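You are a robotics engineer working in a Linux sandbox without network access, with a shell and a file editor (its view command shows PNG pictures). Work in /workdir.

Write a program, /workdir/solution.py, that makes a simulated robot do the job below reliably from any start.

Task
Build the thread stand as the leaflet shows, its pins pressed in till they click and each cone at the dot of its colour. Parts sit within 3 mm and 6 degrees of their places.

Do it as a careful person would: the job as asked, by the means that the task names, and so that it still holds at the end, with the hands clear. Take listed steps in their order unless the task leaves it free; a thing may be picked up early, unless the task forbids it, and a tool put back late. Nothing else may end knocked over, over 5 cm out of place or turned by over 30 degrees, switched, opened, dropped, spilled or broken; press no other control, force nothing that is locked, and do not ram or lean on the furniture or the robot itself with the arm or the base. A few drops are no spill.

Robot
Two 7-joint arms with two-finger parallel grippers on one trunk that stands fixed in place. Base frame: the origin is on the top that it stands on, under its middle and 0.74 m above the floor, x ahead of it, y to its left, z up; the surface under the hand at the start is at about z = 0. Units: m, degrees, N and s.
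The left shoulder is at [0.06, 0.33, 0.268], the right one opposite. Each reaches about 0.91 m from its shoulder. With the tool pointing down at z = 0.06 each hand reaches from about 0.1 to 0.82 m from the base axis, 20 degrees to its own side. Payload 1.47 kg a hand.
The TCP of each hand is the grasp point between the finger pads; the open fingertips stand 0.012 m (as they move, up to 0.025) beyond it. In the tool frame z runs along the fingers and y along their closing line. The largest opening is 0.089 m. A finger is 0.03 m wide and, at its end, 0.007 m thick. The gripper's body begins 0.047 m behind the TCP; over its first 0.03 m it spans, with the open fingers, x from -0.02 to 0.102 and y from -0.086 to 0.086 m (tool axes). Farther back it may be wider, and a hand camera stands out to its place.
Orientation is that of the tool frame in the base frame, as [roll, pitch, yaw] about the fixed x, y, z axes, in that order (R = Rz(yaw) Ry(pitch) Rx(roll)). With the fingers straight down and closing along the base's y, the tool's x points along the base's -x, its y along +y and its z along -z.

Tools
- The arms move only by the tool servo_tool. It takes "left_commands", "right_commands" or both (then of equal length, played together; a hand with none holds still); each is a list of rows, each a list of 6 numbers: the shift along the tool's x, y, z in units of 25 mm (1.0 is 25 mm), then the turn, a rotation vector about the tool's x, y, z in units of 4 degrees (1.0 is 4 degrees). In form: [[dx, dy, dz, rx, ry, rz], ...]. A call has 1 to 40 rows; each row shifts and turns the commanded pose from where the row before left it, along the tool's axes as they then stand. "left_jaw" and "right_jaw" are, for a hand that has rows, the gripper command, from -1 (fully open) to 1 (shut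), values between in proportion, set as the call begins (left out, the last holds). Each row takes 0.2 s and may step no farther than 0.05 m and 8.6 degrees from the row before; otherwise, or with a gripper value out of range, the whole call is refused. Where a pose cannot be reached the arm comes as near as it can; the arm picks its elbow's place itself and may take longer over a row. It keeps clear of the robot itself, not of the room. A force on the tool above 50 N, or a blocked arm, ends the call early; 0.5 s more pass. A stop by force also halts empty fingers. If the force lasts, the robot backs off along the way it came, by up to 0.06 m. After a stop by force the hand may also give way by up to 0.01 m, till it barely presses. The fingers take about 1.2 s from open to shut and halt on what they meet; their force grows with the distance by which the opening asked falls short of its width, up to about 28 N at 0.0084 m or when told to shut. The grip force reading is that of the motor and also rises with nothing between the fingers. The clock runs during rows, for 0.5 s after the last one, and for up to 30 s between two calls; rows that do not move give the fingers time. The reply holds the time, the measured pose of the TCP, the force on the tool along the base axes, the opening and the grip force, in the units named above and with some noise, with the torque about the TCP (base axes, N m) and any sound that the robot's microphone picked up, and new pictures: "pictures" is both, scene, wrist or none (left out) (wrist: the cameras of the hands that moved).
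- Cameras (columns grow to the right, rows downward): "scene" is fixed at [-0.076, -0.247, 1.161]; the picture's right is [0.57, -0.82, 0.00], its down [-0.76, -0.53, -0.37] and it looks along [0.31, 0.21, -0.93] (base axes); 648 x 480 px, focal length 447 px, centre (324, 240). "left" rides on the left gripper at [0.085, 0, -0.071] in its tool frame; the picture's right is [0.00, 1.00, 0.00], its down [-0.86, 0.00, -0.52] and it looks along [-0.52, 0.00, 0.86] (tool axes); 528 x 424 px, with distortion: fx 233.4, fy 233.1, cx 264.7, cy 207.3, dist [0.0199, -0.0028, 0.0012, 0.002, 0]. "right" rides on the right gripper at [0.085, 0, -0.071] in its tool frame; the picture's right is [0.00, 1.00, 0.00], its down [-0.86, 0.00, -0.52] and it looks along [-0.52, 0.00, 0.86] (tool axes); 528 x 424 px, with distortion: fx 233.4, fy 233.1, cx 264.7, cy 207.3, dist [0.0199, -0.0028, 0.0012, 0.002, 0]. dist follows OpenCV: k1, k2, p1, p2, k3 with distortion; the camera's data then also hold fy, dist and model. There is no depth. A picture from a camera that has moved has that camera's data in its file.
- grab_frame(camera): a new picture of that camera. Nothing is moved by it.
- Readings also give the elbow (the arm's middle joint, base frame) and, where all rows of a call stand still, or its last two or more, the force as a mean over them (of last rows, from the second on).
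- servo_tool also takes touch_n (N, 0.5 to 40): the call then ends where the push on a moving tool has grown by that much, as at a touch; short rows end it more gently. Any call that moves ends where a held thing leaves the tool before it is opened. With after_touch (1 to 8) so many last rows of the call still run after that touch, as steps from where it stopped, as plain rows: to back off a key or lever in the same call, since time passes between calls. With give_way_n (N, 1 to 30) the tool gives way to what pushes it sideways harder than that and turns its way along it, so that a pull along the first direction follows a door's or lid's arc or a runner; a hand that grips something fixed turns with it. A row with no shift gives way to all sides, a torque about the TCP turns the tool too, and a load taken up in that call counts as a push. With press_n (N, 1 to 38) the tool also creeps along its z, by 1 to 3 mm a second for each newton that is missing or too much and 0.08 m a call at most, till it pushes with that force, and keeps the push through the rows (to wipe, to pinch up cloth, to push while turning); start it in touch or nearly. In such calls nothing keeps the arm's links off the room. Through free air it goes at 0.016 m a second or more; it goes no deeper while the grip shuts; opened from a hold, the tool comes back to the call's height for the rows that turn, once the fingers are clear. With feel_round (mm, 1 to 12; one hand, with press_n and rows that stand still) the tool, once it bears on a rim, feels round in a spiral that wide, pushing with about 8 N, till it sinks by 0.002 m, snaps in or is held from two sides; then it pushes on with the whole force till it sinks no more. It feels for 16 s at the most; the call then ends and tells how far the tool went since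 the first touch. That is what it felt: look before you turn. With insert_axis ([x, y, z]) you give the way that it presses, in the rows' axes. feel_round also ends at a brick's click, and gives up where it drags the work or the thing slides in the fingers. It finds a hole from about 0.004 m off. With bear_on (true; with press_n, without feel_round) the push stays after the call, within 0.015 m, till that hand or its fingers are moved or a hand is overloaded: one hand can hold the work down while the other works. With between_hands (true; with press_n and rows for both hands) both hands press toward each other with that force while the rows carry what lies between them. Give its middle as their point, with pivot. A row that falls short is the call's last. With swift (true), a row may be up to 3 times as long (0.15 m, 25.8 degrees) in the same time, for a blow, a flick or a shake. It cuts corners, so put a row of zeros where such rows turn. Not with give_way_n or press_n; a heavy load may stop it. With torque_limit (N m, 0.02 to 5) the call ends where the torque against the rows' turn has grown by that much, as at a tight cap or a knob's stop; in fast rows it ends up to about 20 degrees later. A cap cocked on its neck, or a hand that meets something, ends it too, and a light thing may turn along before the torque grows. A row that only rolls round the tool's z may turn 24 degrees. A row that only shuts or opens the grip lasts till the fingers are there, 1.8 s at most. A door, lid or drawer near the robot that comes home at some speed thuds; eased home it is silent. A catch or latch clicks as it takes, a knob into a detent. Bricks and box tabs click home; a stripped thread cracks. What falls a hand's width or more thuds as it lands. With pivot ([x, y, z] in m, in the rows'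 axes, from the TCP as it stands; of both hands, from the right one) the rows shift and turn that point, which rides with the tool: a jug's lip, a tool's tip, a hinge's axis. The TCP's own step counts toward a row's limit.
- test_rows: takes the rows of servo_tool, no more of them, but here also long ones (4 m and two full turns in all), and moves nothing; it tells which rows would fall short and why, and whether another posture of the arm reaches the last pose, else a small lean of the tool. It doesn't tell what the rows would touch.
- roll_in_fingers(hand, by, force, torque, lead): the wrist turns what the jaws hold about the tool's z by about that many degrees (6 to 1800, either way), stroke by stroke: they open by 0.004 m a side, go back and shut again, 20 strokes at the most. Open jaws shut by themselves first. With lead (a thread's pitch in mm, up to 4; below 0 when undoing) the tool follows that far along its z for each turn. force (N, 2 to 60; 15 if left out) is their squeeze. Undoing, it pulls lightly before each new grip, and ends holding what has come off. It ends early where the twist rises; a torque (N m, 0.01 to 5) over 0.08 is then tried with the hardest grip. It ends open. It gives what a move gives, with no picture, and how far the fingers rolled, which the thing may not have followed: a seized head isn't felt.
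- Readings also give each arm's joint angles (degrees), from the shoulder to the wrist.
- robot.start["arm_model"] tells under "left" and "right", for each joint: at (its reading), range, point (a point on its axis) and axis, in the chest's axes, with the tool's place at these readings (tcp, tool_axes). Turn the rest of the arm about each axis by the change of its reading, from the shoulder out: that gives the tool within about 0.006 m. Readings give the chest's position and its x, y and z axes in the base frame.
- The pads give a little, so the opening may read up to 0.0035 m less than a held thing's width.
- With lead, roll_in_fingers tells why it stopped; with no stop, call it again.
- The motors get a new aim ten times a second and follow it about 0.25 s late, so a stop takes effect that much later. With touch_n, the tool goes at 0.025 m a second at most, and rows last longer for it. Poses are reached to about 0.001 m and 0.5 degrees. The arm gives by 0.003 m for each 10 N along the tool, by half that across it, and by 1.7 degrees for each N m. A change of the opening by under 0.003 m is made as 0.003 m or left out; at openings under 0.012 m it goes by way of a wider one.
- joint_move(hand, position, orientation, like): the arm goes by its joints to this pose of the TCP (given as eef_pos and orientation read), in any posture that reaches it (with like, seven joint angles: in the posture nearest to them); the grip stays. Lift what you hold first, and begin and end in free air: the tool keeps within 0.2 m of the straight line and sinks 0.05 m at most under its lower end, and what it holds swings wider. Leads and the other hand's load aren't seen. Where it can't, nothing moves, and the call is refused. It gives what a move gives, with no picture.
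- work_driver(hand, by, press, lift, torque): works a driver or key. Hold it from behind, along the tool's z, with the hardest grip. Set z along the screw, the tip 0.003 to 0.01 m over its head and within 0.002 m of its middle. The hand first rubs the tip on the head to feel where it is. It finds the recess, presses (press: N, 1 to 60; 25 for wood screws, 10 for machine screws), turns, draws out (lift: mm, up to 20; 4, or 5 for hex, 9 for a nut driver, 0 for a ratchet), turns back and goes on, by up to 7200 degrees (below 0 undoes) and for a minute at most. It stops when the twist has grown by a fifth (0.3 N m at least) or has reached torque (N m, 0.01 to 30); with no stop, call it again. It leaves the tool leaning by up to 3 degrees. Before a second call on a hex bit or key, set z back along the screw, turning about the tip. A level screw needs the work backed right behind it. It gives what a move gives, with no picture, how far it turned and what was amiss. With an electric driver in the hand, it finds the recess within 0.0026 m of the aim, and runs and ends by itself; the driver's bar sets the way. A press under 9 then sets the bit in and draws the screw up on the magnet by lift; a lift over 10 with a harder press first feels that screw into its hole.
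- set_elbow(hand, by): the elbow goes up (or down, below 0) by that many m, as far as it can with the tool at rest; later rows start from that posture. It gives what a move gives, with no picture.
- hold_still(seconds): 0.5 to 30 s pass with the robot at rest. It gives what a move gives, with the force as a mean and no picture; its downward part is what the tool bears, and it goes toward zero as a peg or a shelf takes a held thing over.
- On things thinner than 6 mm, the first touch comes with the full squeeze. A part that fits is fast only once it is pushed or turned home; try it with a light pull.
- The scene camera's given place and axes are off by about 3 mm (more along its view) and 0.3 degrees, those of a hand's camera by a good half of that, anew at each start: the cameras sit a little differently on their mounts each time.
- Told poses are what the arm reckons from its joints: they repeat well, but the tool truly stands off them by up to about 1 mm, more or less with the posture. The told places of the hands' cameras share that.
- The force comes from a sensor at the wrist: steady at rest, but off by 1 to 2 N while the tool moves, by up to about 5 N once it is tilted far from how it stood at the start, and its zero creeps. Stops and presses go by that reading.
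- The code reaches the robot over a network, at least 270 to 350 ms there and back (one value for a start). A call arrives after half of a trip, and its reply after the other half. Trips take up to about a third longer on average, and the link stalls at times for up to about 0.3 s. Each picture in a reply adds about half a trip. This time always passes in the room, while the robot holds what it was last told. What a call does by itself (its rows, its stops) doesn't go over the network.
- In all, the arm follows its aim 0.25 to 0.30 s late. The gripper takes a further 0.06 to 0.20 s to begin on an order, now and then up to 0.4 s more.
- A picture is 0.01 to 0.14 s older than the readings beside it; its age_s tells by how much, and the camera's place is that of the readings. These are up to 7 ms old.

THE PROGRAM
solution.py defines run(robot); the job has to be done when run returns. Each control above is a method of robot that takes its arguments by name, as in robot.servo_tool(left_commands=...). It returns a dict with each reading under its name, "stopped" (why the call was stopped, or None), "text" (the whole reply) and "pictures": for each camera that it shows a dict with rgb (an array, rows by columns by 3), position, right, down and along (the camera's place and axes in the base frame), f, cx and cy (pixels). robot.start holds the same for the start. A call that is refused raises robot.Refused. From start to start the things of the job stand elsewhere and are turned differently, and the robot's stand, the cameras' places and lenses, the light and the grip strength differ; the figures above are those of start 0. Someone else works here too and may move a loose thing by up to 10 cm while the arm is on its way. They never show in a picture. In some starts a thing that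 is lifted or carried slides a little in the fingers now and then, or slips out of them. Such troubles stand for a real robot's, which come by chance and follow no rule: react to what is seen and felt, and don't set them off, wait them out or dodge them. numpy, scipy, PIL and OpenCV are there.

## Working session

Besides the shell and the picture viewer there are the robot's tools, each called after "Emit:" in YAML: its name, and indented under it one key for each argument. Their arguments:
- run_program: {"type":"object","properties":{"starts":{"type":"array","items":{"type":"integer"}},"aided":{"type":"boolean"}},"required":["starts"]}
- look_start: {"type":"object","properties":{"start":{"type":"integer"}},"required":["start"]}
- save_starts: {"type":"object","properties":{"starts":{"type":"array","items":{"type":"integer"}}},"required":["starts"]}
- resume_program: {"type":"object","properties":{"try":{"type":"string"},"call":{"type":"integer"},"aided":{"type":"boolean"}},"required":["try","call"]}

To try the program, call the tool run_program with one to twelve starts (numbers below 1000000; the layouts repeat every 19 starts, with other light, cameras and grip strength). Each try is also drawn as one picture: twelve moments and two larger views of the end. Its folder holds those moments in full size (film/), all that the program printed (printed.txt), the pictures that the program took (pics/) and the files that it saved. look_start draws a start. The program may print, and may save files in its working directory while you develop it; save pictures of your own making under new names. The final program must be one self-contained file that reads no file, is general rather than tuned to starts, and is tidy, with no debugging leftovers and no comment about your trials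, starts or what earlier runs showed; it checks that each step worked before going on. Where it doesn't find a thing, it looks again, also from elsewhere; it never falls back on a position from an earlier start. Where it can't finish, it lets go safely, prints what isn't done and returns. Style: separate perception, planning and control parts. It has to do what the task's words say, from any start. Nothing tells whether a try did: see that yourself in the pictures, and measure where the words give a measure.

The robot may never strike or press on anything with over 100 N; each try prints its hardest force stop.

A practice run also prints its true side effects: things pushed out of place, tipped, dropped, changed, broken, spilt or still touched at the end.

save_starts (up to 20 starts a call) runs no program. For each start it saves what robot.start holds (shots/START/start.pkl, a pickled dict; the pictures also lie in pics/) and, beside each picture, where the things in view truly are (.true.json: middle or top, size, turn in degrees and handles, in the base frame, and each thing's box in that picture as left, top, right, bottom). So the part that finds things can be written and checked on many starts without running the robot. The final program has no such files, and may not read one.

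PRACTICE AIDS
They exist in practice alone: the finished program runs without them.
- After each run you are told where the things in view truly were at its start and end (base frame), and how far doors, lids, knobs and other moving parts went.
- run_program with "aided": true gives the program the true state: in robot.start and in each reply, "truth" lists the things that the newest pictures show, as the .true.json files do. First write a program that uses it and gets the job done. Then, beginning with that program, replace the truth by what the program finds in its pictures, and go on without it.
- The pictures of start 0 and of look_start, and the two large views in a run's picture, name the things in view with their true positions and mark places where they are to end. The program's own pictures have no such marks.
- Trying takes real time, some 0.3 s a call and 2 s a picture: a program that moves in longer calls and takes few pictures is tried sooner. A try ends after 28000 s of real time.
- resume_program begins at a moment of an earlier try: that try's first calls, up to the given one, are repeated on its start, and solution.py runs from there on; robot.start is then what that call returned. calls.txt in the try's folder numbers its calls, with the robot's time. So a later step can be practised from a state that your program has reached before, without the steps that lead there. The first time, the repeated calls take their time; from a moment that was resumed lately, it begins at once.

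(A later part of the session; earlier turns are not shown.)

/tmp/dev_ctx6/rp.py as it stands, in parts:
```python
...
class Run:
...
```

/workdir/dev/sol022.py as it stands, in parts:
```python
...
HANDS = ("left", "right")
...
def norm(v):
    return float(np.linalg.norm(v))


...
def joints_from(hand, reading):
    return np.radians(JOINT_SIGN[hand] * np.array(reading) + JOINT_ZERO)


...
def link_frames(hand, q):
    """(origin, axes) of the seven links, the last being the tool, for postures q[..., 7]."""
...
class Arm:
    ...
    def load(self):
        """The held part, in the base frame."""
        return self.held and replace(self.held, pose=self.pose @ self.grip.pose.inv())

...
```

View /workdir/runs/022_start135/film.png

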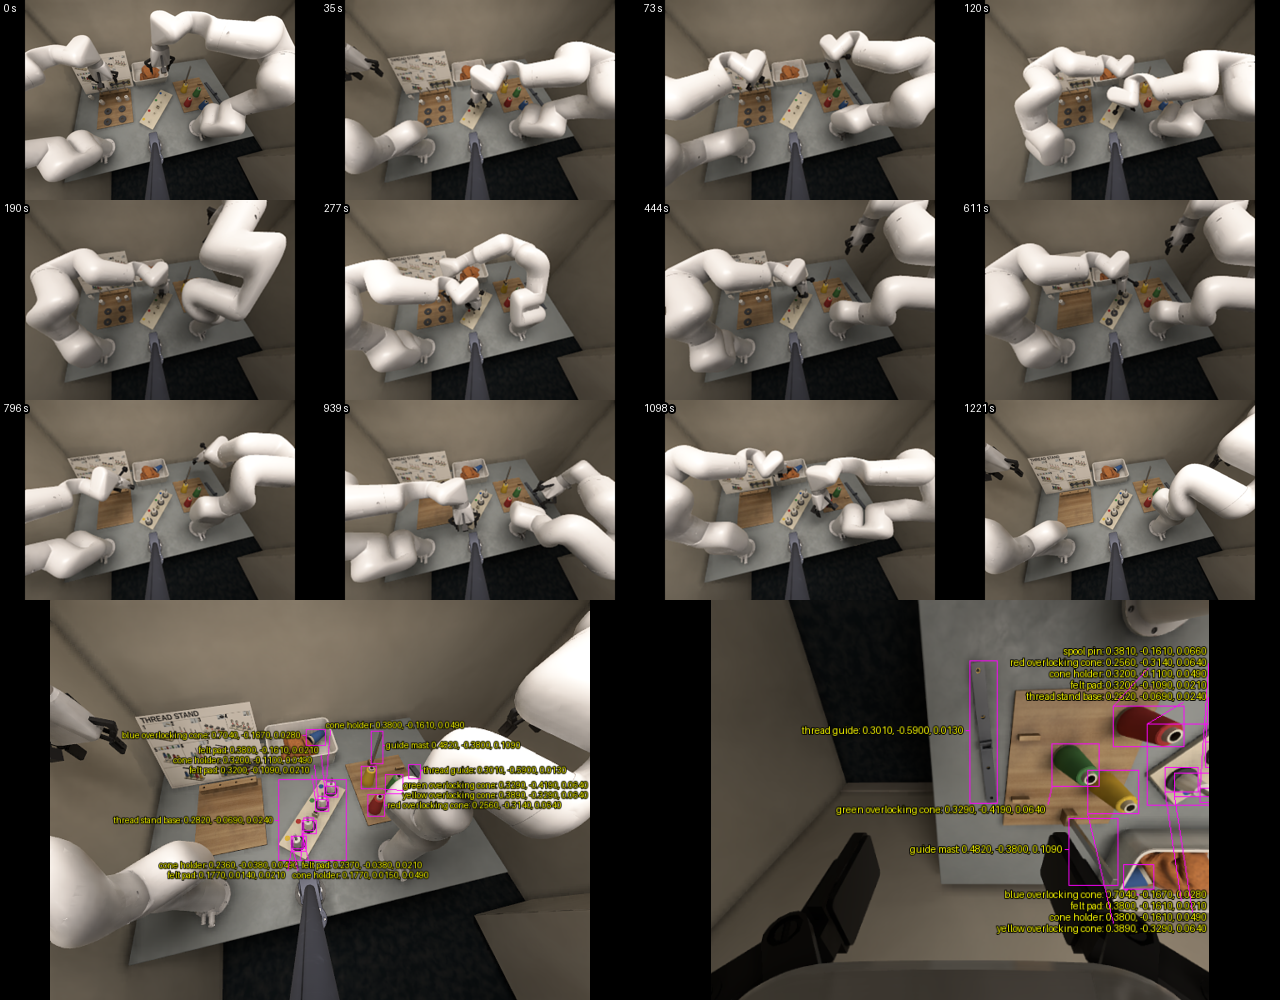

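```bash
cd /workdir; dev/py <<'E'
from rp import *
R=Run('022_start135')
for i in range(326,338):
    n,k,r=R.log[i]
    if isinstance(r,str): print(i,n,r); continue
    print(i,n,{a:(len(b) if 'commands' in a else np.round(b,3) if not isinstance(b,str) else b) for a,b in k.items()},'\n    t',r['time'],r['right_eef_pos'],r['right_orientation'],'w',r['right_opening'],'q',r['right_joint angles'],r['stopped'],[l for l in r['text'].splitlines() if 'heard' in l])
E
cat dev/p5_control.py dev/p5b_crew.py
```

```text
326 servo_tool {'touch_n': np.int64(5), 'pictures': 'wrist', 'right_commands': 12} 
    t 739.6 [0.2035, -0.4219, 0.103] [-180.0, -0.1, -169.8] w 0.06 q [23.6, -25.3, -42.4, 158.4, 155.2, -43.6, -7.7] None []
327 servo_tool {'right_commands': 3, 'right_jaw': np.float64(1.0)} 
    t 741.9 [0.2036, -0.4219, 0.1031] [-180.0, 0.0, -169.8] w 0.0417 q [23.5, -25.3, -42.4, 158.4, 155.2, -43.6, -7.7] None []
328 servo_tool {'right_commands': 7} 
    t 744.1 [0.2034, -0.4222, 0.2437] [-180.0, 0.0, -169.8] w 0.0417 q [21.0, -39.1, -30.5, 143.5, 160.4, -72.5, -7.6] None []
329 joint_move {'hand': 'right', 'position': array([ 0.41, -0.51,  0.32]), 'like': array([ 22.07, -34.74, -22.31, 141.38, 120.53, -37.72,  -6.26]), 'orientation': array([-132.09,   14.51, -130.69])} 
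    t 746.5 [0.4139, -0.5059, 0.3155] [-132.1, 14.7, -130.6] w 0.0417 q [21.9, -34.6, -22.4, 141.3, 120.8, -37.3, -6.5] None []
330 joint_move {'hand': 'right', 'position': array([ 0.51, -0.45,  0.39]), 'like': array([ 22.6 , -32.56, -18.22, 140.32, 100.59, -20.33,  -5.6 ]), 'orientation': array([-114.96,    6.68, -103.63])} 
    t 748.0 [0.5048, -0.4523, 0.3842] [-115.1, 6.5, -103.8] w 0.0417 q [22.1, -32.3, -17.7, 140.2, 101.1, -20.3, -5.9] None []
331 joint_move {'hand': 'right', 'position': array([ 0.56, -0.34,  0.43]), 'like': array([ 23.14, -30.38, -14.12, 139.26,  80.65,  -2.94,  -4.93]), 'orientation': array([-109.53,   -7.35,  -77.11])} 
    t 749.4 [0.5541, -0.3444, 0.426] [-109.3, -7.4, -77.2] w 0.0417 q [23.4, -30.3, -14.2, 138.8, 83.6, -3.2, -7.9] None []
332 joint_move {'hand': 'right', 'position': array([ 0.55, -0.22,  0.42]), 'like': array([ 23.67, -28.2 , -10.03, 138.2 ,  60.72,  14.45,  -4.26]), 'orientation': array([-117.46,  -20.44,  -48.54])} 
    t 751.1 [0.5521, -0.2264, 0.4204] [-117.2, -20.4, -49.7] w 0.0099 q [23.4, -28.1, -9.6, 138.2, 60.8, 13.4, -3.6] stopped (right hand): the held thing left the tool; the commanded pose is now the measured one ['heard: thud']
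333 servo_tool {'right_commands': 2, 'right_jaw': np.float64(-0.35)} 
    t 753.4 [0.5521, -0.2266, 0.4204] [-117.2, -20.3, -49.7] w 0.0597 q [23.5, -28.1, -9.6, 138.2, 60.9, 13.4, -3.7] None []
334 joint_move {'hand': 'right', 'position': array([ 0.54, -0.2 ,  0.31]), 'like': array([ 22.6 , -20.87,  -7.  , 142.9 ,  38.04,  16.32, -14.85]), 'orientation': array([-148.81,  -36.22,  -13.33])} 
    t 754.9 [0.5384, -0.1962, 0.3082] [-149.1, -36.4, -12.8] w 0.0597 q [22.7, -20.8, -7.1, 142.9, 37.9, 16.3, -15.2] None []
335 joint_move {'hand': 'right', 'position': array([ 0.5 , -0.19,  0.2 ]), 'like': array([ 21.69, -13.65,  -4.41, 147.6 ,  15.18,  19.25, -26.  ]), 'orientation': array([180., -28.,  30.])} 
    t 756.4 [0.499, -0.1885, 0.197] [179.8, -28.1, 30.1] w 0.0597 q [19.1, -13.7, -1.7, 147.7, 16.5, 19.2, -26.9] None []
336 servo_tool {'pictures': 'wrist', 'right_commands': 2, 'right_jaw': np.float64(-1.0)} 
    t 758.2 [0.4993, -0.1877, 0.1969] [179.9, -28.1, 29.9] w 0.0885 q [19.2, -13.6, -1.7, 147.6, 16.6, 19.1, -26.8] None []
337 joint_move {'hand': 'right', 'position': array([ 0.62, -0.25,  0.2 ]), 'like': array([ -1.31,   6.6 ,   7.35, 123.99,  24.3 ,  25.64, -44.  ]), 'orientation': array([180., -28.,  30.])} 
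    t 760.7 [0.6227, -0.2531, 0.1975] [179.9, -28.0, 30.1] w 0.0885 q [-0.6, 6.5, 6.7, 124.1, 24.3, 25.6, -43.9] None []
# =====================================================================================
# Control: one arm with its hand and camera
# =====================================================================================


class Slipped(Stuck):
    """The held part has left the fingers."""

    def __init__(self, arm):
        super().__init__(f"the {arm.held.kind.name} has slipped out of the {arm.hand} hand")
        self.arm = arm


def rows_between(a, b, step):
    """Rows for servo_tool that carry the tool straight from one pose to another."""
    count = max(1, int(np.ceil(max(norm(b.p - a.p) / step, a.turn_to(b) / 7))))
    poses = [a.toward(b, i / count) for i in range(count + 1)]
    moves = [before.inv() @ after for before, after in zip(poses, poses[1:])]
    return [[*(move.p / 0.025).tolist(), *(np.degrees(rotvec_of(move.R)) / 4).tolist()] for move in moves]


class Arm:
    """Moves one arm. `readings` is the robot's latest reply, shared by both arms."""

    def __init__(self, robot, hand, readings):
        self.robot, self.hand, self.readings = robot, hand, readings
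        self.aim = self.pose
        self.mount, self.tint = Pose(), 1.0
        self.held = self.grip = None
        self.heard_click = False

    @property
    def pose(self):
        turn = Rotation.from_euler("xyz", self.readings[f"{self.hand}_orientation"], degrees=True)
        return Pose(self.readings[f"{self.hand}_eef_pos"], turn.as_matrix())

    @property
    def q(self):
        return joints_from(self.hand, self.readings[f"{self.hand}_joint angles"])

    @property
    def opening(self):
        return self.readings[f"{self.hand}_opening"]

    def grips(self, width):
        """Whether the fingers press on something of about that width."""
        return self.opening > 0.45 * width and self.readings[f"{self.hand}_grip_force"] > 0.8

    @property
    def load(self):
        """The held part, in the base frame."""
        return self.held and replace(self.held, pose=self.pose @ self.grip.pose.inv())

    @property
    def grip_frame(self):
        """The tool's axes at the place where the part is held."""
        return Pose(self.load.pose @ vec(*self.grip.hold.point), self.pose.R)

    def correct_grip(self, seen):
        """Takes note that the held part has been seen or felt in another pose."""
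        hold = replace(self.grip.hold, point=tuple(seen.inv() @ self.grip_frame.p))
        self.grip = replace(self.grip, hold=hold, pose=seen.inv() @ self.pose)

    def hull(self, loaded=True):
        spheres = hand_spheres(self.opening)
        if self.held and loaded:
            return np.vstack([spheres, moved_spheres(self.grip.pose.inv(), self.held.kind.hull)])
        return spheres

    def spheres(self, loaded=True):
        return arm_spheres(self.hand, self.q, self.hull(loaded))

    def _take(self, reply):
        self.readings.update(reply)
        self.heard_click |= any(line.startswith("heard") and ("snap" in line or "click" in line)
                                for line in reply["text"].splitlines())
        if reply["stopped"] or norm(self.pose.p - self.aim.p) > 0.004:
            self.aim = self.pose
        if self.held and not self.grips(self.grip.hold.width):
            raise Slipped(self)
        return reply

    def servo(self, target, step=0.03, opening=None, wait=0, **options):
        """Runs the tool straight to a pose and returns the reply."""
        rows = rows_between(self.aim, target, max(step, norm(target.p - self.aim.p) / 36)) + [[0.0] * 6] * wait
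        options[f"{self.hand}_commands"] = rows
        if opening is not None:
            options[f"{self.hand}_jaw"] = float(np.clip(1 - 2 * opening / FULL_OPENING, -1, 1))
        reply = self.robot.servo_tool(**options)
        self.aim = target
        return self._take(reply)

    def move(self, target, step=0.03, **options):
        """A straight move through free air, which has to arrive; a hand that was pressing may need a second go."""
        for _ in range(2):
            stopped = self.servo(target, step, **options)["stopped"]
            if stopped:
                raise Stuck(f"the {self.hand} hand did not get where it should ({stopped})")
            if norm(self.pose.p - target.p) < 0.006:
                return
        raise Stuck(f"the {self.hand} hand does not reach where it should")

    def feel_to(self, target, force, step=0.005, **options):
        """Moves until the hand meets something; returns how much of the way is left."""
        way = unit(target.p - self.aim.p)
        self.servo(target, step, touch_n=force, **options)
        return float((target.p - self.pose.p) @ way)

    def feel_round(self, reach, force):
        """Feels for a hole below the held part and pushes the part into it; tells whether it was found."""
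        down, height = (self.pose.R.T @ -EZ).tolist(), self.pose.p[2]
        stopped = self.servo(self.aim, wait=2, press_n=force, feel_round=reach, insert_axis=down)["stopped"]
        self.aim = self.pose
        return self.heard_click or "sank" in (stopped or "") or height - self.pose.p[2] > 0.004

    def holds_fast(self):
        """Whether the held part withstands a light pull."""
        return self.feel_to(self.aim.raised(0.03), 7, 0.003) > 0.015

    def close(self, kind, width):
        """Shuts the fingers on a part, but only lightly on felt; tells whether they hold it."""
        for _ in range(2):
            if not self.servo(self.aim, opening=width - 0.006 if kind is PAD else 0.0, wait=2)["stopped"]:
                break
        return self.grips(width) and 0.75 * width - 0.002 < self.opening < width + 0.008

    def release(self):
        opening = self.grip.opening
        self.held = self.grip = None
        self.servo(self.aim, opening=opening, wait=1)

    def swing_to(self, q):
        """Goes by the joints to a posture, in smaller steps where the robot refuses a large one.

        False if the arm ends in another posture."""
        target = tool_pose(self.hand, q)
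        try:
            reply = self.robot.joint_move(
                hand=self.hand, position=target.p.tolist(), like=joints_as_read(self.hand, q).tolist(),
                orientation=Rotation.from_matrix(target.R).as_euler("xyz", degrees=True).tolist())
        except self.robot.Refused:
            if np.abs(self.q - q).max() > 0.15:
                return self.swing_to((self.q + q) / 2) and self.swing_to(q)
            self.move(target)
        else:
            self.aim = target
            if self._take(reply)["stopped"]:
                raise Stuck(f"the {self.hand} arm was stopped ({reply['stopped']})")
        return np.abs(self.q - q).max() < 0.35


# =====================================================================================
# Control: both arms in the scene
# =====================================================================================

ALL_HEADINGS = range(0, 360, 30)
NO_SPHERES = np.zeros((0, 4))
ELBOW_ROOM = 0.04  # between the two arms
LOW_AIR = block((0.12, -1, -1), (1, 1, 0.055))  # where a part may lie that has not been found yet


class Crew:
    """Takes the arms to where they are needed, clear of the scene and of each other."""

    def __init__(self, robot, scene):
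        readings = dict(robot.start)
        self.arms = [Arm(robot, hand, readings) for hand in HANDS]
        self.scene = scene
        self.unseen = []
        self.tried = []
        self.random = np.random.default_rng(0)

    def other(self, arm):
        return self.arms[arm is self.arms[0]]

    def nearest_first(self, point):
        return sorted(self.arms, key=lambda arm: norm(point[:2] - SHOULDER[arm.hand][:2]))

    def space(self, arm, spheres, near=(), avoided=()):
        """The room for an arm beside some spheres. Its hand may pass close by the things `near`."""
        scene, shoulder = self.scene, drum(0.085, 0, 0.34, SHOULDER[self.other(arm).hand][:2])
        solids = scene.solids(*near) + scene.furniture + self.unseen + UNKNOWN_ROOM + HEAD_POST + COLUMNS + [shoulder]
        close = scene.supports() + [solid for thing in near for solid in scene.in_place(thing).solids]
        return Space(arm.hand, solids + list(avoided), close, spheres)

    def plan(self, arm, strokes, near=(), beside=NO_SPHERES, least=0.002):
        """The best of the strokes, or None. Those like one that has just been tried count as worse."""
        def wariness(pose):
            return 1.5 * sum(hand == arm.hand and norm(pose.p - before.p) < 0.03 and pose.turn_to(before) < 35
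                             for hand, before in self.tried)

        strokes = [replace(stroke, cost=stroke.cost + wariness(stroke.work)) for stroke in strokes]
        return best_stroke(self.space(arm, beside, near), strokes, arm.q, least)

    def travel(self, arm, posture):
        for attempt in range(5):
            if postures_alike(arm.hand, arm.q, posture):
                return
            space = self.space(arm, self.other(arm).spheres(), avoided=[LOW_AIR])
            path = PathFinder(space, arm.hull(), arm.q, posture, self.random).find(attempt < 2)
            if path and all(arm.swing_to(q) for a, b in zip(path, path[1:])
                            for q in split_for_joint_move(arm.hand, a, b)):
                return
            if not path and attempt:
                break
        raise Stuck(f"the {arm.hand} arm finds no way")

    def begin(self, arm, stroke, near=()):
        """Takes the arm to the beginning of a stroke, and makes sure that it can run it from there."""
        self.tried.append((arm.hand, stroke.work))
        self.make_room(arm, stroke)
        self.travel(arm, stroke.postures[0])
        space = self.space(arm, self.other(arm).spheres(), near)
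        if np.isinf(run_along(space, stroke.poses, stroke.tool, arm.q[None], caution=0.0)[0][0]):
            raise Stuck(f"the {arm.hand} arm has come to a posture that does not serve")

    def make_room(self, arm, stroke):
        """Takes the other arm, if it is free, out of this one's way to a stroke, or else at least off the stroke."""
        other = self.other(arm)
        for count in () if other.held else (6, 1):
            postures = [*np.linspace(stroke.postures[0], arm.q, count, endpoint=False), stroke.postures[1]]
            zone = np.vstack([arm_spheres(arm.hand, q, arm.hull())[::2] for q in postures])
            if gap_between(other.spheres(), zone) > ELBOW_ROOM:
                return
            if self.park(other, stroke.work.p, zone + vec(0, 0, 0, ELBOW_ROOM)):
                return

    def park(self, arm, busy, zone=NO_SPHERES):
        beside = np.vstack([zone, self.other(arm).spheres()])
        stroke = self.plan(arm, parking_strokes(arm.hand, arm.hull(), busy), beside=beside, least=0.02)
        return stroke is not None and self.manages(arm, stroke)

    def withdraw(self, arm):
        """Parks an arm away from the base, once it is known where things stand."""
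        if BASE in self.scene.fixtures:
            self.park(arm, self.scene.base.p)

    def manages(self, arm, stroke):
        """Takes a free arm to the beginning of a stroke if there is a way."""
        try:
            self.travel(arm, stroke.postures[0])
        except Stuck:
            self.tried.append((arm.hand, stroke.work))
            return False
        return True

    def can_run(self, arm, stroke, near):
        """Whether the hand alone is clear of everything all along a stroke."""
        return self.space(arm, NO_SPHERES, near).tool_gap(samples_along(stroke.poses), stroke.tool) > -0.001

    def rise(self):
        """Lifts any hand that is down among the things straight up, until it is clear of them."""
        for arm in self.arms:
            hull = moved_spheres(arm.pose, arm.hull())
            lowest = (hull @ vec(0, 0, 1, -1)).min()
            for lift in np.arange(0, 0.25, 0.02):
                room = self.scene.room_at(hull[:, :3] + lift * EZ) - hull[:, 3]
                if lowest + lift > CEILING - 0.02 and room.min() > 0.01:
                    break
            if lift:
                arm.feel_to(arm.aim.raised(lift), 20)

    # ---- looking

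    def view(self, arm):
        """The hand camera's latest picture."""
        spheres = np.vstack([each.spheres(loaded=False) for each in self.arms])
        return View(arm.readings["pictures"][arm.hand], spheres, arm.mount, arm.tint)

    def look(self, arm, target=None, **options):
        """Comes to rest, at `target` if given, and takes a picture."""
        arm.move(target or arm.aim, wait=1, pictures="wrist", **options)
        return self.view(arm)

    def look_at(self, arm, point, distance, headings=ALL_HEADINGS, leans=(28, 10)):
        """A view of a point from above by a free hand, or None if it cannot get to one."""
        strokes = [stroke for k, lean in enumerate(leans) for stroke in
                   viewing_strokes(point, distance, headings, lean, hand_spheres(FULL_OPENING), 1.5 * k)]
        other = self.other(arm)
        stroke = self.plan(arm, strokes, beside=other.spheres() if other.held else NO_SPHERES, least=0.012)
        if stroke is None:
            return None
        self.make_room(arm, stroke)
        return self.look(arm, opening=FULL_OPENING) if self.manages(arm, stroke) else None

    def view_of(self, point, distance, headings, leans):
        """A view of a point by the nearer free hand or else by the other; None if neither gets to one."""
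        arms = (arm for arm in self.nearest_first(point) if not arm.held)
        return next(filter(None, (self.look_at(arm, point, distance, headings, leans) for arm in arms)), None)

    def views_of(self, point, offsets, distance=0.34):
        """Views of places around a point, by the nearer free hand or else by the other."""
        for arm in self.nearest_first(point):
            views = [] if arm.held else [self.look_at(arm, point + vec(*offset, 0), distance) for offset in offsets]
            if any(views):
                return [view for view in views if view]
        return []

    def post_watcher(self, arm, point, stroke, screens):
        """Sets the other hand to watch a point at which this one runs a stroke; None if it cannot."""
        watcher, hull = self.other(arm), arm.spheres(loaded=False)
        busy = np.vstack([arm.spheres()] + [arm_spheres(arm.hand, q, stroke.tool) for q in stroke.postures]
                         + [moved_spheres(pose, stroke.tool) for pose in stroke.poses])
        targets = point + np.outer([0, 0.015, 0.03], EZ)

        def is_hidden(eye):
            return hidden_by(screens, eye, targets).any() or behind_spheres(hull, eye, targets).any()

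        strokes = watching_strokes(point, arm.pose @ CAMERA_AT, is_hidden, watcher.hull())
        for _ in range(2):
            post = self.plan(watcher, strokes, beside=busy + vec(0, 0, 0, 0.012), least=0.015)
            if post and self.manages(watcher, post):
                return watcher
        return None
```

```bash
cd /workdir; cat dev/p4_plan.py
```

```text
# =====================================================================================
# Planning: free space, postures and paths
# =====================================================================================


class Stuck(Exception):
    """A step cannot be carried out as things stand."""


SIGHT = 0.04  # gaps wider than this do not matter
ROOMY = 0.012  # a hand that has this much room is content


def sphere_gap(a, ra, b, rb):
    square = (a ** 2).sum(-1)[..., None] + (b ** 2).sum(-1)[..., None, :] - 2 * a @ np.swapaxes(b, -1, -2)
    return (np.sqrt(np.maximum(square, 0)) - ra[:, None] - rb).min((-1, -2))


def gap_between(a, b):
    return float(sphere_gap(a[:, :3], a[:, 3], b[:, :3], b[:, 3]))


class Space:
    """What one arm has to keep clear of; on a stroke, the hand may pass close by the `near` solids."""

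    def __init__(self, hand, solids, near, other_arm):
        self.hand, self.solids, self.spheres = hand, solids + near, other_arm
        self.allowance = np.repeat([0, ROOMY], [len(solids), len(near)])
        middles = np.array([solid.pose.p for solid in self.solids])
        extents = np.array([np.abs(solid.pose.R) @ solid.half for solid in self.solids])
        self.low, self.high = middles - extents, middles + extents

    def _gap(self, centres, radii, lenient=False):
        points, r = centres.reshape(-1, 3), np.tile(radii, len(centres))
        gap = np.full(len(points), SIGHT)
        low, high = points.min(0) - radii.max() - SIGHT, points.max(0) + radii.max() + SIGHT
        for k in np.flatnonzero(((self.high > low) & (self.low < high)).all(1)):
            distance = self.solids[k].distance(points) - r
            gap = np.minimum(gap, distance + lenient * self.allowance[k] * (distance > 0))
        gap = gap.reshape(len(centres), -1).min(1)
        reach = self.spheres[:, 3:]
        near = self.spheres[((self.spheres[:, :3] + reach > low) & (self.spheres[:, :3] - reach < high)).all(1)]
        if len(near):
            gap = np.minimum(gap, sphere_gap(centres, radii, near[:, :3], near[:, 3]) - 0.006)
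        return gap

    def tool_gap(self, poses, tool):
        """Least gap between the hand alone and the things around it, over the poses."""
        return self._gap(np.stack([pose @ tool[:, :3] for pose in poses]), tool[:, 3], True).min()

    def arm_gap(self, q, tool, with_tool=True):
        """Gap between the arm and everything else, itself included, in each posture."""
        links = placed_spheres(self.hand, np.atleast_2d(q), tool)
        gaps = [self._gap(*link) - 0.004 for link in links[1:6]]
        gaps += [np.minimum(sphere_gap(*links[i], *links[j]) - room, SIGHT) for (i, j), room in LINK_PAIRS.items()]
        if with_tool:
            gaps.append(self._gap(*links[6]))
        return np.min(gaps, 0)


@dataclass
class Stroke:
    """One way to run the tool along straight lines through `poses`; its work is done at the second one.

    Once planned, it has the arm's postures at its beginning and at its work."""
    poses: list
    tool: np.ndarray
    cost: float = 0.0
    grip: object = None
    postures: tuple = ()

    @property
    def work(self):
        return self.poses[:2][-1]


def samples_along(poses):
    out = [poses[0]]
    for a, b in zip(poses, poses[1:]):
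        count = int(np.ceil(max(norm(b.p - a.p) / 0.012, a.turn_to(b) / 5)))
        out += [a.toward(b, (i + 1) / count) for i in range(count)]
    return out


def posture_cost(hand, q):
    """Prefers the plain posture, away from joint limits and from a stretched or folded arm."""
    weakest = np.linalg.svd(jacobian(hand, q), compute_uv=False)[..., -1]
    return (4 * np.maximum(0.25 - limit_margin(q), 0) + 40 * np.maximum(0.05 - weakest, 0)
            + 3 * np.maximum(np.abs(q[..., 1]) - 0.9, 0) + 0.15 * np.abs(q[..., 4]) + 0.15 * np.abs(q[..., 2]))


def run_along(space, poses, tool, postures, caution=1.0):
    """What it costs to run the tool through the poses from each posture, and where the arm ends.

    The cost is infinite where the arm cannot."""
    q, left, costs, ends = postures, np.arange(len(postures)), np.zeros(len(postures)), postures.copy()
    samples = samples_along(poses)
    for index, pose in enumerate(samples):
        if not len(q):
            break
        before = q
        q, missed = follow(space.hand, q, pose, 2)
        free = (missed < 5e-4) & (limit_margin(q) > 0.07 * caution) & (np.abs(q - before).max(1) < 0.3 - 0.1 * caution)
        if index % 3 == 0 or index == len(samples) - 1:
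            gap = space.arm_gap(q, tool, with_tool=False)
            free &= gap > 0.005 * caution - 0.003
            costs[left] = np.maximum(costs[left], 3 * np.maximum(1 - gap / 0.025, 0) ** 2 + posture_cost(space.hand, q))
        costs[left[~free]] = np.inf
        q, left = q[free], left[free]
    ends[left] = q
    return costs, ends


def with_best_posture(space, stroke, postures, start):
    """The stroke in the cheapest of the postures for its work, and with that added to its cost."""
    costs, entries = run_along(space, stroke.poses[1::-1], stroke.tool, postures)
    free = np.isfinite(costs)
    if len(stroke.poses) > 2:
        costs[free] = np.maximum(costs[free], run_along(space, stroke.poses[1:], stroke.tool, postures[free])[0])
    costs += travel_cost(start, entries) + 4 * np.maximum(0.12 - np.abs(entries[:, 1]), 0)
    best = costs.argmin()
    return replace(stroke, cost=stroke.cost + costs[best], postures=(entries[best], postures[best]))


def travel_cost(start, postures):
    return 0.4 * np.linalg.norm((postures - start) * JOINT_COST, axis=1)


def best_stroke(space, strokes, start, least=0.002):
    """The cheapest of the strokes that the whole arm can run freely, or None."""
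    best = Stroke([], None, np.inf)
    for tier, group in itertools.groupby(sorted(strokes, key=lambda s: s.cost), lambda s: int(s.cost)):
        if tier + 0.5 > best.cost:
            break
        options = []
        for stroke in group:
            postures = postures_for(space.hand, stroke.work)
            gap = space.tool_gap(samples_along(stroke.poses), stroke.tool) if len(postures) else -1
            if gap >= least:
                stroke = replace(stroke, cost=stroke.cost + 3 * max(1 - gap / ROOMY, 0))
                hopes = stroke.cost + posture_cost(space.hand, postures) + 0.7 * travel_cost(start, postures)
                options.append((stroke, postures, hopes))
        for stroke, postures, hopes in sorted(options, key=lambda option: option[2].min()):
            if hopes.min() < best.cost:
                best = min(best, with_best_posture(space, stroke, postures[hopes < best.cost], start), key=lambda s: s.cost)
    return best if best.poses else None


class PathFinder:
    """Joint-space paths: straight where that is free, else by two random trees."""

    def __init__(self, space, tool, start, goal, random, margin=0.025):
        self.space, self.tool, self.random, self.margin = space, tool, random, margin
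        self.ends = np.array([start, goal])
        self.end_gaps = space.arm_gap(self.ends, tool)

    def free_share(self, a, b):
        """The share of the way from a to b that is free; near the ends less room is asked for."""
        share = np.linspace(0, 1, int(np.abs((b - a) * JOINT_COST).sum() / 0.04) + 2)
        q = a + share[:, None] * (b - a)
        away = np.linalg.norm((q[:, None] - self.ends) * JOINT_COST, axis=2)
        needed = np.minimum(self.margin, (self.end_gaps - 0.001 + 0.015 * away).min(1))
        blocked = np.flatnonzero(self.space.arm_gap(q, self.tool) < needed)
        return 1.0 if not len(blocked) else share[max(blocked[0] - 2, 0)]

    def _grow(self, tree, target):
        nearest = int(np.argmin([norm((node - target) * JOINT_COST) for node, _ in tree]))
        origin = tree[nearest][0]
        share = self.free_share(origin, target)
        if share * norm(target - origin) > 0.03 or share == 1:
            tree.append((origin + share * (target - origin), nearest))
        return share == 1

    def _shorten(self, path):
        for _ in range(2):
            short, i = [path[0]], 0
            while i < len(path) - 1:
                i = next(j for j in range(len(path) - 1, i, -1)
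                         if j == i + 1 or self.free_share(path[i], path[j]) == 1)
                short.append(path[i])
            path = short[::-1]
        return path

    def _via(self, tries=60):
        """The shortest of some ways over one posture in between."""
        a, b = self.ends
        spread = self.random.uniform(0.1, 0.6, (tries * 3, 1)) * self.random.normal(size=(tries * 3, 7))
        vias = np.clip(a + self.random.uniform(0, 1, (tries * 3, 1)) * (b - a) + spread,
                       JOINT_LOW + 0.1, JOINT_HIGH - 0.1)
        vias = vias[self.space.arm_gap(vias, self.tool) > self.margin]
        lengths = sum(np.linalg.norm((vias - end) * JOINT_COST, axis=1) for end in self.ends)
        for via in vias[np.argsort(lengths)[:tries]]:
            if self.free_share(a, via) == 1 and self.free_share(b, via) == 1:
                return [a, via, b]
        return None

    def find(self, straight=True, rounds=300):
        if straight and self.free_share(*self.ends) == 1:
            return list(self.ends)
        path = self._via()
        if path:
            return path
        trees = [[(end, -1)] for end in self.ends]
        for i in range(rounds):
            mine, other = trees[i % 2], trees[1 - i % 2]
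            around = mine[self.random.integers(len(mine))][0]
            target = around + self.random.normal(size=7) * self.random.choice([0.25, 0.5, 0.9])
            count = len(mine)
            self._grow(mine, np.clip(target, JOINT_LOW + 0.1, JOINT_HIGH - 0.1))
            if len(mine) > count and self._grow(other, mine[-1][0]):
                halves = []
                for tree in trees:
                    chain, k = [], len(tree) - 1
                    while k >= 0:
                        chain.append(tree[k][0])
                        k = tree[k][1]
                    halves.append(chain)
                return self._shorten(halves[0][::-1] + halves[1][1:])
        return None


def split_for_joint_move(hand, a, b):
    """Cuts a joint-space line into pieces along which the tool neither swings wide nor sinks.

    Where the wrist passes through its straight position or lifts the tool, the pieces are short."""
    q = np.linspace(a, b, 15)
    points, axes = link_frames(hand, q)[-1]
    swing = np.linalg.norm(points - np.linspace(points[0], points[-1], 15), axis=1).max()
    sink = min(points[0, 2], points[-1, 2]) - points[:, 2].min()
    is_awkward = np.abs(q[:, 5]).min() < 0.25 or axes[:, 2, 2].max() > -0.45
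    if swing < 0.14 and sink < 0.035 and not (is_awkward and np.abs(b - a).max() > 0.4):
        return [b]
    middle = (a + b) / 2
    return split_for_joint_move(hand, a, middle) + split_for_joint_move(hand, middle, b)
```

```bash
cd /workdir; cat > dev/carry.py <<'E'
from rp import *
def carries(d):
    log=pickle.load(open(d+'/log.pkl','rb')); out=[]
    for h in HANDS:
        cur=None; prev=None
        for i,(n,k,r) in enumerate(log):
            if not isinstance(r,dict): continue
            held=r[h+'_grip_force']>0.8 and r[h+'_opening']>0.004
            if n=='joint_move' and k['hand']==h and prev is not None and prev[1]:
                if cur is None: cur=dict(i=i,h=h,w=prev[0][h+'_opening'],q=[joints_from(h,prev[0][h+'_joint angles'])],t=0,slip=False)
                cur['q'].append(joints_from(h,r[h+'_joint angles'])); cur['t']+=r['time']-prev[0]['time']; cur['slip']|=not held
            elif cur is not None and (n!='joint_move' or k['hand']==h):
                out.append(cur); cur=None
            prev=(r,held)
    for c in out:
        Q=np.vstack([np.linspace(a,b,8) for a,b in zip(c['q'],c['q'][1:])])
        P,A=link_frames(c['h'],Q)[-1]
        c.update(P=P,tilt=np.degrees(np.arccos(-A[:,2,2])).max(),len=np.linalg.norm(np.diff(P,axis=0),axis=1).sum(),direct=norm(P[0]-P[-1]),flip=np.sign(Q[0,5])!=np.sign(Q[-1,5]) and abs(Q[0,4]-Q[-1,4])>1.5)
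    return out
if __name__=='__main__':
    n=0;bad=0
    for d in sorted(sum([glob.glob(f'/workdir/runs/{a}_*') for a in sys.argv[1:]],[])):
        for c in carries(d):
            n+=1; P=c['P']; rise=P[:,2].max()-max(P[0,2],P[-1,2]); out=P[:,0].max()-max(P[0,0],P[-1,0])
            if rise>0.06 or out>0.07 or c['slip']:
                bad+=1; print(d[-8:],c['i'],c['h'],f"w{c['w']:.3f} t{c['t']:.0f} zmax {P[:,2].max():.2f} rise {rise:.2f} xmax {P[:,0].max():.2f} xmin {P[:,0].min():.2f} len {c['len']:.2f}/{c['direct']:.2f} tilt {c['tilt']:.0f}",'flip'*bool(c['flip']),'SLIP'*c['slip'])
    print(n,bad)
E
cd dev; ./py < /dev/null; python3 carry.py 021 022
```

```text
start112 238 left w0.049 t11 zmax 0.40 rise 0.22 xmax 0.58 xmin 0.24 len 0.77/0.36 tilt 65 flip 
start112 441 right w0.025 t3 zmax 0.29 rise 0.00 xmax 0.44 xmin 0.32 len 0.55/0.50 tilt 3  
start113 201 left w0.050 t11 zmax 0.39 rise 0.22 xmax 0.52 xmin 0.27 len 0.86/0.45 tilt 65 flip 
start113 232 left w0.050 t12 zmax 0.22 rise 0.04 xmax 0.53 xmin 0.20 len 0.91/0.53 tilt 64 flip 
start113 344 right w0.043 t11 zmax 0.46 rise 0.21 xmax 0.56 xmin 0.21 len 1.13/0.47 tilt 74 flip 
start113 393 right w0.042 t14 zmax 0.45 rise 0.20 xmax 0.49 xmin 0.21 len 0.90/0.20 tilt 76 flip 
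start114 163 left w0.050 t10 zmax 0.32 rise 0.15 xmax 0.38 xmin 0.11 len 0.76/0.23 tilt 61 flip 
start114 247 left w0.049 t10 zmax 0.21 rise 0.03 xmax 0.61 xmin 0.24 len 0.77/0.41 tilt 53 flip 
start114 490 right w0.025 t2 zmax 0.29 rise 0.00 xmax 0.38 xmin 0.25 len 0.59/0.52 tilt 2  
start115 247 left w0.049 t10 zmax 0.21 rise 0.03 xmax 0.62 xmin 0.27 len 0.67/0.38 tilt 57 flip 
start115 361 right w0.043 t3 zmax 0.25 rise 0.01 xmax 0.30 xmin 0.17 len 0.51/0.43 tilt 1  
start115 380 right w0.043 t4 zmax 0.29 rise 0.04 xmax 0.42 xmin 0.25 len 0.52/0.43 tilt 15  
start115 405 right w0.043 t12 zmax 0.42 rise 0.17 xmax 0.54 xmin 0.23 len 0.84/0.29 tilt 69 flip 
start115 474 right w0.025 t3 zmax 0.29 rise 0.00 xmax 0.42 xmin 0.30 len 0.56/0.50 tilt 1  
start116 172 left w0.049 t10 zmax 0.36 rise 0.18 xmax 0.46 xmin 0.24 len 0.76/0.33 tilt 62 flip 
start116 203 left w0.049 t3 zmax 0.19 rise 0.01 xmax 0.32 xmin 0.24 len 0.40/0.36 tilt 6  
start116 241 left w0.033 t12 zmax 0.32 rise 0.12 xmax 0.68 xmin 0.38 len 0.76/0.33 tilt 66 flip 
start116 327 right w0.042 t11 zmax 0.43 rise 0.18 xmax 0.56 xmin 0.21 len 0.93/0.31 tilt 70 flip 
start116 377 right w0.042 t12 zmax 0.42 rise 0.17 xmax 0.51 xmin 0.24 len 0.91/0.28 tilt 70 flip 
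start116 401 right w0.043 t4 zmax 0.34 rise 0.10 xmax 0.40 xmin 0.18 len 0.50/0.40 tilt 17  
start117 186 left w0.049 t10 zmax 0.32 rise 0.15 xmax 0.54 xmin 0.28 len 0.68/0.34 tilt 59 flip 
start117 217 left w0.050 t11 zmax 0.28 rise 0.10 xmax 0.59 xmin 0.19 len 0.76/0.42 tilt 64 flip 
start117 315 left w0.033 t3 zmax 0.21 rise 0.01 xmax 0.48 xmin 0.38 len 0.54/0.50 tilt 1  
start117 346 right w0.042 t12 zmax 0.44 rise 0.19 xmax 0.52 xmin 0.11 len 1.30/0.45 tilt 73 flip 
start117 394 right w0.042 t13 zmax 0.48 rise 0.23 xmax 0.51 xmin 0.21 len 0.94/0.32 tilt 76 flip 
start117 439 right w0.008 t4 zmax 0.39 rise 0.07 xmax 0.45 xmin 0.28 len 0.49/0.42 tilt 10  
start117 464 right w0.025 t3 zmax 0.29 rise 0.00 xmax 0.41 xmin 0.28 len 0.59/0.52 tilt 1  
start118 43 left w0.009 t10 zmax 0.38 rise 0.17 xmax 0.60 xmin 0.17 len 0.93/0.39 tilt 64 flip 
start118 197 left w0.050 t10 zmax 0.42 rise 0.24 xmax 0.61 xmin 0.33 len 1.05/0.44 tilt 71 flip 
start118 240 left w0.033 t11 zmax 0.33 rise 0.14 xmax 0.50 xmin 0.17 len 0.72/0.32 tilt 62 flip 
start118 289 left w0.035 t11 zmax 0.46 rise 0.26 xmax 0.66 xmin 0.34 len 1.08/0.43 tilt 75 flip 
start118 338 right w0.043 t14 zmax 0.47 rise 0.22 xmax 0.55 xmin 0.12 len 1.10/0.35 tilt 72 flip 
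start118 421 right w0.008 t4 zmax 0.41 rise 0.09 xmax 0.49 xmin 0.29 len 0.45/0.35 tilt 14  
start119 472 left w0.043 t11 zmax 0.53 rise 0.13 xmax 0.42 xmin 0.22 len 0.67/0.23 tilt 80 flip 
start119 435 right w0.043 t2 zmax 0.27 rise 0.00 xmax 0.38 xmin 0.36 len 0.19/0.19 tilt 6  SLIP
start120 223 left w0.049 t2 zmax 0.18 rise 0.00 xmax 0.35 xmin 0.33 len 0.13/0.12 tilt 2  SLIP
start120 259 left w0.034 t10 zmax 0.27 rise 0.07 xmax 0.55 xmin 0.25 len 0.74/0.41 tilt 62 flip 
start120 402 right w0.042 t11 zmax 0.47 rise 0.22 xmax 0.52 xmin 0.26 len 0.93/0.30 tilt 76 flip 
start121 160 left w0.048 t11 zmax 0.32 rise 0.14 xmax 0.47 xmin 0.25 len 0.72/0.22 tilt 60 flip 
start121 209 left w0.049 t8 zmax 0.18 rise 0.00 xmax 0.45 xmin 0.12 len 0.79/0.45 tilt 43 flip 
start121 313 right w0.042 t13 zmax 0.50 rise 0.26 xmax 0.60 xmin 0.23 len 1.09/0.46 tilt 75 flip 
start122 181 left w0.049 t10 zmax 0.31 rise 0.13 xmax 0.55 xmin 0.24 len 0.86/0.36 tilt 60 flip 
start122 216 left w0.049 t2 zmax 0.20 rise 0.02 xmax 0.33 xmin 0.24 len 0.47/0.42 tilt 2  
start122 351 right w0.043 t10 zmax 0.45 rise 0.20 xmax 0.42 xmin 0.09 len 0.81/0.39 tilt 71 flip 
start122 433 right w0.008 t4 zmax 0.39 rise 0.07 xmax 0.49 xmin 0.29 len 0.41/0.33 tilt 14  
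start123 116 left w0.009 t14 zmax 0.46 rise 0.24 xmax 0.64 xmin 0.18 len 1.13/0.51 tilt 71 flip 
start123 175 left w0.050 t10 zmax 0.33 rise 0.15 xmax 0.55 xmin 0.24 len 0.87/0.36 tilt 61 flip 
start123 199 left w0.050 t2 zmax 0.19 rise 0.02 xmax 0.33 xmin 0.24 len 0.44/0.40 tilt 1  
start123 218 left w0.049 t10 zmax 0.39 rise 0.21 xmax 0.53 xmin 0.18 len 0.98/0.39 tilt 67 flip 
start123 322 left w0.034 t12 zmax 0.41 rise 0.21 xmax 0.64 xmin 0.18 len 1.17/0.57 tilt 67 flip 
start123 370 right w0.043 t13 zmax 0.46 rise 0.21 xmax 0.42 xmin 0.10 len 0.81/0.38 tilt 72 flip 
start123 480 right w0.005 t1 zmax 0.32 rise 0.00 xmax 0.49 xmin 0.49 len 0.00/0.00 tilt 0  SLIP
start123 518 right w0.016 t6 zmax 0.44 rise 0.13 xmax 0.32 xmin 0.23 len 0.37/0.03 tilt 30  
start123 566 right w0.025 t3 zmax 0.29 rise 0.00 xmax 0.39 xmin 0.30 len 0.49/0.44 tilt 2  
start124 193 left w0.050 t10 zmax 0.34 rise 0.17 xmax 0.41 xmin 0.19 len 0.71/0.28 tilt 62 flip 
start124 222 left w0.050 t10 zmax 0.34 rise 0.16 xmax 0.49 xmin 0.19 len 0.96/0.42 tilt 61 flip 
start124 331 left w0.035 t5 zmax 0.22 rise 0.03 xmax 0.53 xmin 0.14 len 0.87/0.70 tilt 8  
start124 356 right w0.044 t11 zmax 0.45 rise 0.21 xmax 0.59 xmin 0.20 len 1.07/0.47 tilt 71 flip 
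start124 424 right w0.041 t10 zmax 0.43 rise 0.19 xmax 0.39 xmin 0.17 len 0.83/0.22 tilt 73 flip 
start125 204 left w0.050 t10 zmax 0.20 rise 0.02 xmax 0.55 xmin 0.24 len 0.81/0.45 tilt 54 flip 
start125 326 right w0.043 t3 zmax 0.27 rise 0.03 xmax 0.37 xmin 0.24 len 0.56/0.49 tilt 3  
start125 383 right w0.042 t10 zmax 0.36 rise 0.11 xmax 0.55 xmin 0.24 len 1.06/0.20 tilt 64 flip 
start125 439 right w0.025 t14 zmax 0.41 rise 0.12 xmax 0.48 xmin 0.25 len 0.93/0.46 tilt 75 flip 
start126 171 left w0.049 t10 zmax 0.20 rise 0.03 xmax 0.41 xmin 0.19 len 0.57/0.33 tilt 47 flip 
start126 200 left w0.049 t6 zmax 0.20 rise 0.02 xmax 0.34 xmin 0.19 len 0.55/0.44 tilt 10  
start126 368 right w0.042 t10 zmax 0.42 rise 0.18 xmax 0.44 xmin 0.21 len 0.83/0.19 tilt 71 flip 
start126 392 right w0.043 t3 zmax 0.32 rise 0.07 xmax 0.35 xmin 0.15 len 0.35/0.27 tilt 17  
start127 257 left w0.049 t14 zmax 0.26 rise 0.08 xmax 0.61 xmin 0.25 len 0.96/0.53 tilt 73 flip 
start127 357 left w0.034 t6 zmax 0.19 rise 0.00 xmax 0.52 xmin 0.31 len 0.74/0.66 tilt 13  
start127 384 right w0.043 t12 zmax 0.47 rise 0.22 xmax 0.56 xmin 0.10 len 1.26/0.51 tilt 75 flip 
start127 408 right w0.043 t5 zmax 0.31 rise 0.06 xmax 0.40 xmin 0.32 len 0.46/0.40 tilt 6  
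start127 433 right w0.042 t13 zmax 0.46 rise 0.21 xmax 0.52 xmin 0.23 len 0.88/0.20 tilt 75 flip 
start128 160 left w0.050 t10 zmax 0.35 rise 0.17 xmax 0.47 xmin 0.24 len 0.78/0.32 tilt 61 flip 
start128 247 left w0.033 t10 zmax 0.28 rise 0.09 xmax 0.60 xmin 0.34 len 0.66/0.33 tilt 58 flip 
start128 348 right w0.042 t10 zmax 0.44 rise 0.19 xmax 0.55 xmin 0.24 len 0.91/0.30 tilt 72 flip 
start128 419 right w0.042 t5 zmax 0.32 rise 0.07 xmax 0.38 xmin 0.16 len 0.50/0.41 tilt 14  
start128 439 right w0.008 t5 zmax 0.38 rise 0.06 xmax 0.48 xmin 0.25 len 0.47/0.38 tilt 15  
start128 468 right w0.025 t2 zmax 0.29 rise 0.00 xmax 0.36 xmin 0.25 len 0.54/0.47 tilt 4  
start129 168 left w0.049 t11 zmax 0.32 rise 0.15 xmax 0.55 xmin 0.24 len 0.84/0.34 tilt 60 flip 
start129 193 left w0.050 t2 zmax 0.19 rise 0.02 xmax 0.33 xmin 0.24 len 0.47/0.42 tilt 2  
start129 316 right w0.041 t10 zmax 0.46 rise 0.22 xmax 0.43 xmin 0.09 len 0.86/0.42 tilt 72 flip 
start129 391 right w0.042 t4 zmax 0.31 rise 0.07 xmax 0.39 xmin 0.16 len 0.38/0.32 tilt 13  
start130 224 left w0.047 t10 zmax 0.33 rise 0.15 xmax 0.46 xmin 0.25 len 0.67/0.34 tilt 59 flip 
start130 345 right w0.043 t11 zmax 0.45 rise 0.20 xmax 0.49 xmin 0.23 len 0.91/0.22 tilt 75 flip 
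start130 398 right w0.043 t13 zmax 0.49 rise 0.24 xmax 0.53 xmin 0.23 len 1.03/0.30 tilt 78 flip 
start131 148 left w0.050 t4 zmax 0.28 rise 0.10 xmax 0.27 xmin 0.19 len 0.41/0.27 tilt 20  
start131 214 left w0.050 t10 zmax 0.41 rise 0.23 xmax 0.59 xmin 0.24 len 0.78/0.36 tilt 66 flip 
start131 420 right w0.025 t3 zmax 0.29 rise 0.00 xmax 0.44 xmin 0.32 len 0.55/0.50 tilt 3  
start132 185 left w0.050 t11 zmax 0.39 rise 0.21 xmax 0.52 xmin 0.27 len 0.86/0.44 tilt 66 flip 
start132 226 left w0.049 t11 zmax 0.23 rise 0.06 xmax 0.59 xmin 0.19 len 0.96/0.53 tilt 64 flip 
start132 308 left w0.033 t5 zmax 0.24 rise 0.05 xmax 0.55 xmin 0.27 len 0.85/0.68 tilt 17  
start132 336 right w0.043 t11 zmax 0.43 rise 0.18 xmax 0.58 xmin 0.21 len 1.13/0.47 tilt 70 flip 
start132 384 right w0.042 t13 zmax 0.42 rise 0.17 xmax 0.46 xmin 0.21 len 0.84/0.20 tilt 73 flip 
start133 172 left w0.050 t9 zmax 0.32 rise 0.15 xmax 0.38 xmin 0.11 len 0.76/0.23 tilt 60 flip 
start133 244 left w0.049 t11 zmax 0.22 rise 0.04 xmax 0.61 xmin 0.24 len 0.76/0.41 tilt 54 flip 
start133 350 right w0.054 t6 zmax 0.37 rise 0.00 xmax 0.37 xmin 0.16 len 0.62/0.51 tilt 53  
start133 445 right w0.008 t4 zmax 0.42 rise 0.11 xmax 0.50 xmin 0.25 len 0.60/0.44 tilt 22  
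start133 493 right w0.025 t6 zmax 0.27 rise 0.00 xmax 0.44 xmin 0.34 len 0.61/0.57 tilt 60  
start134 216 left w0.049 t11 zmax 0.21 rise 0.03 xmax 0.62 xmin 0.24 len 0.73/0.45 tilt 59 flip 
start134 304 left w0.033 t3 zmax 0.20 rise 0.01 xmax 0.54 xmin 0.43 len 0.59/0.55 tilt 1  
start134 324 right w0.043 t3 zmax 0.26 rise 0.01 xmax 0.30 xmin 0.17 len 0.51/0.43 tilt 2  
start134 368 right w0.043 t12 zmax 0.37 rise 0.12 xmax 0.50 xmin 0.23 len 0.76/0.28 tilt 66 flip 
start134 441 right w0.025 t3 zmax 0.29 rise 0.00 xmax 0.42 xmin 0.30 len 0.56/0.51 tilt 1  
start135 174 left w0.050 t10 zmax 0.36 rise 0.18 xmax 0.46 xmin 0.24 len 0.77/0.33 tilt 62 flip 
start135 204 left w0.049 t3 zmax 0.19 rise 0.01 xmax 0.32 xmin 0.24 len 0.40/0.36 tilt 5  
start135 242 left w0.035 t8 zmax 0.31 rise 0.12 xmax 0.67 xmin 0.38 len 0.74/0.33 tilt 63 flip 
449 106
```

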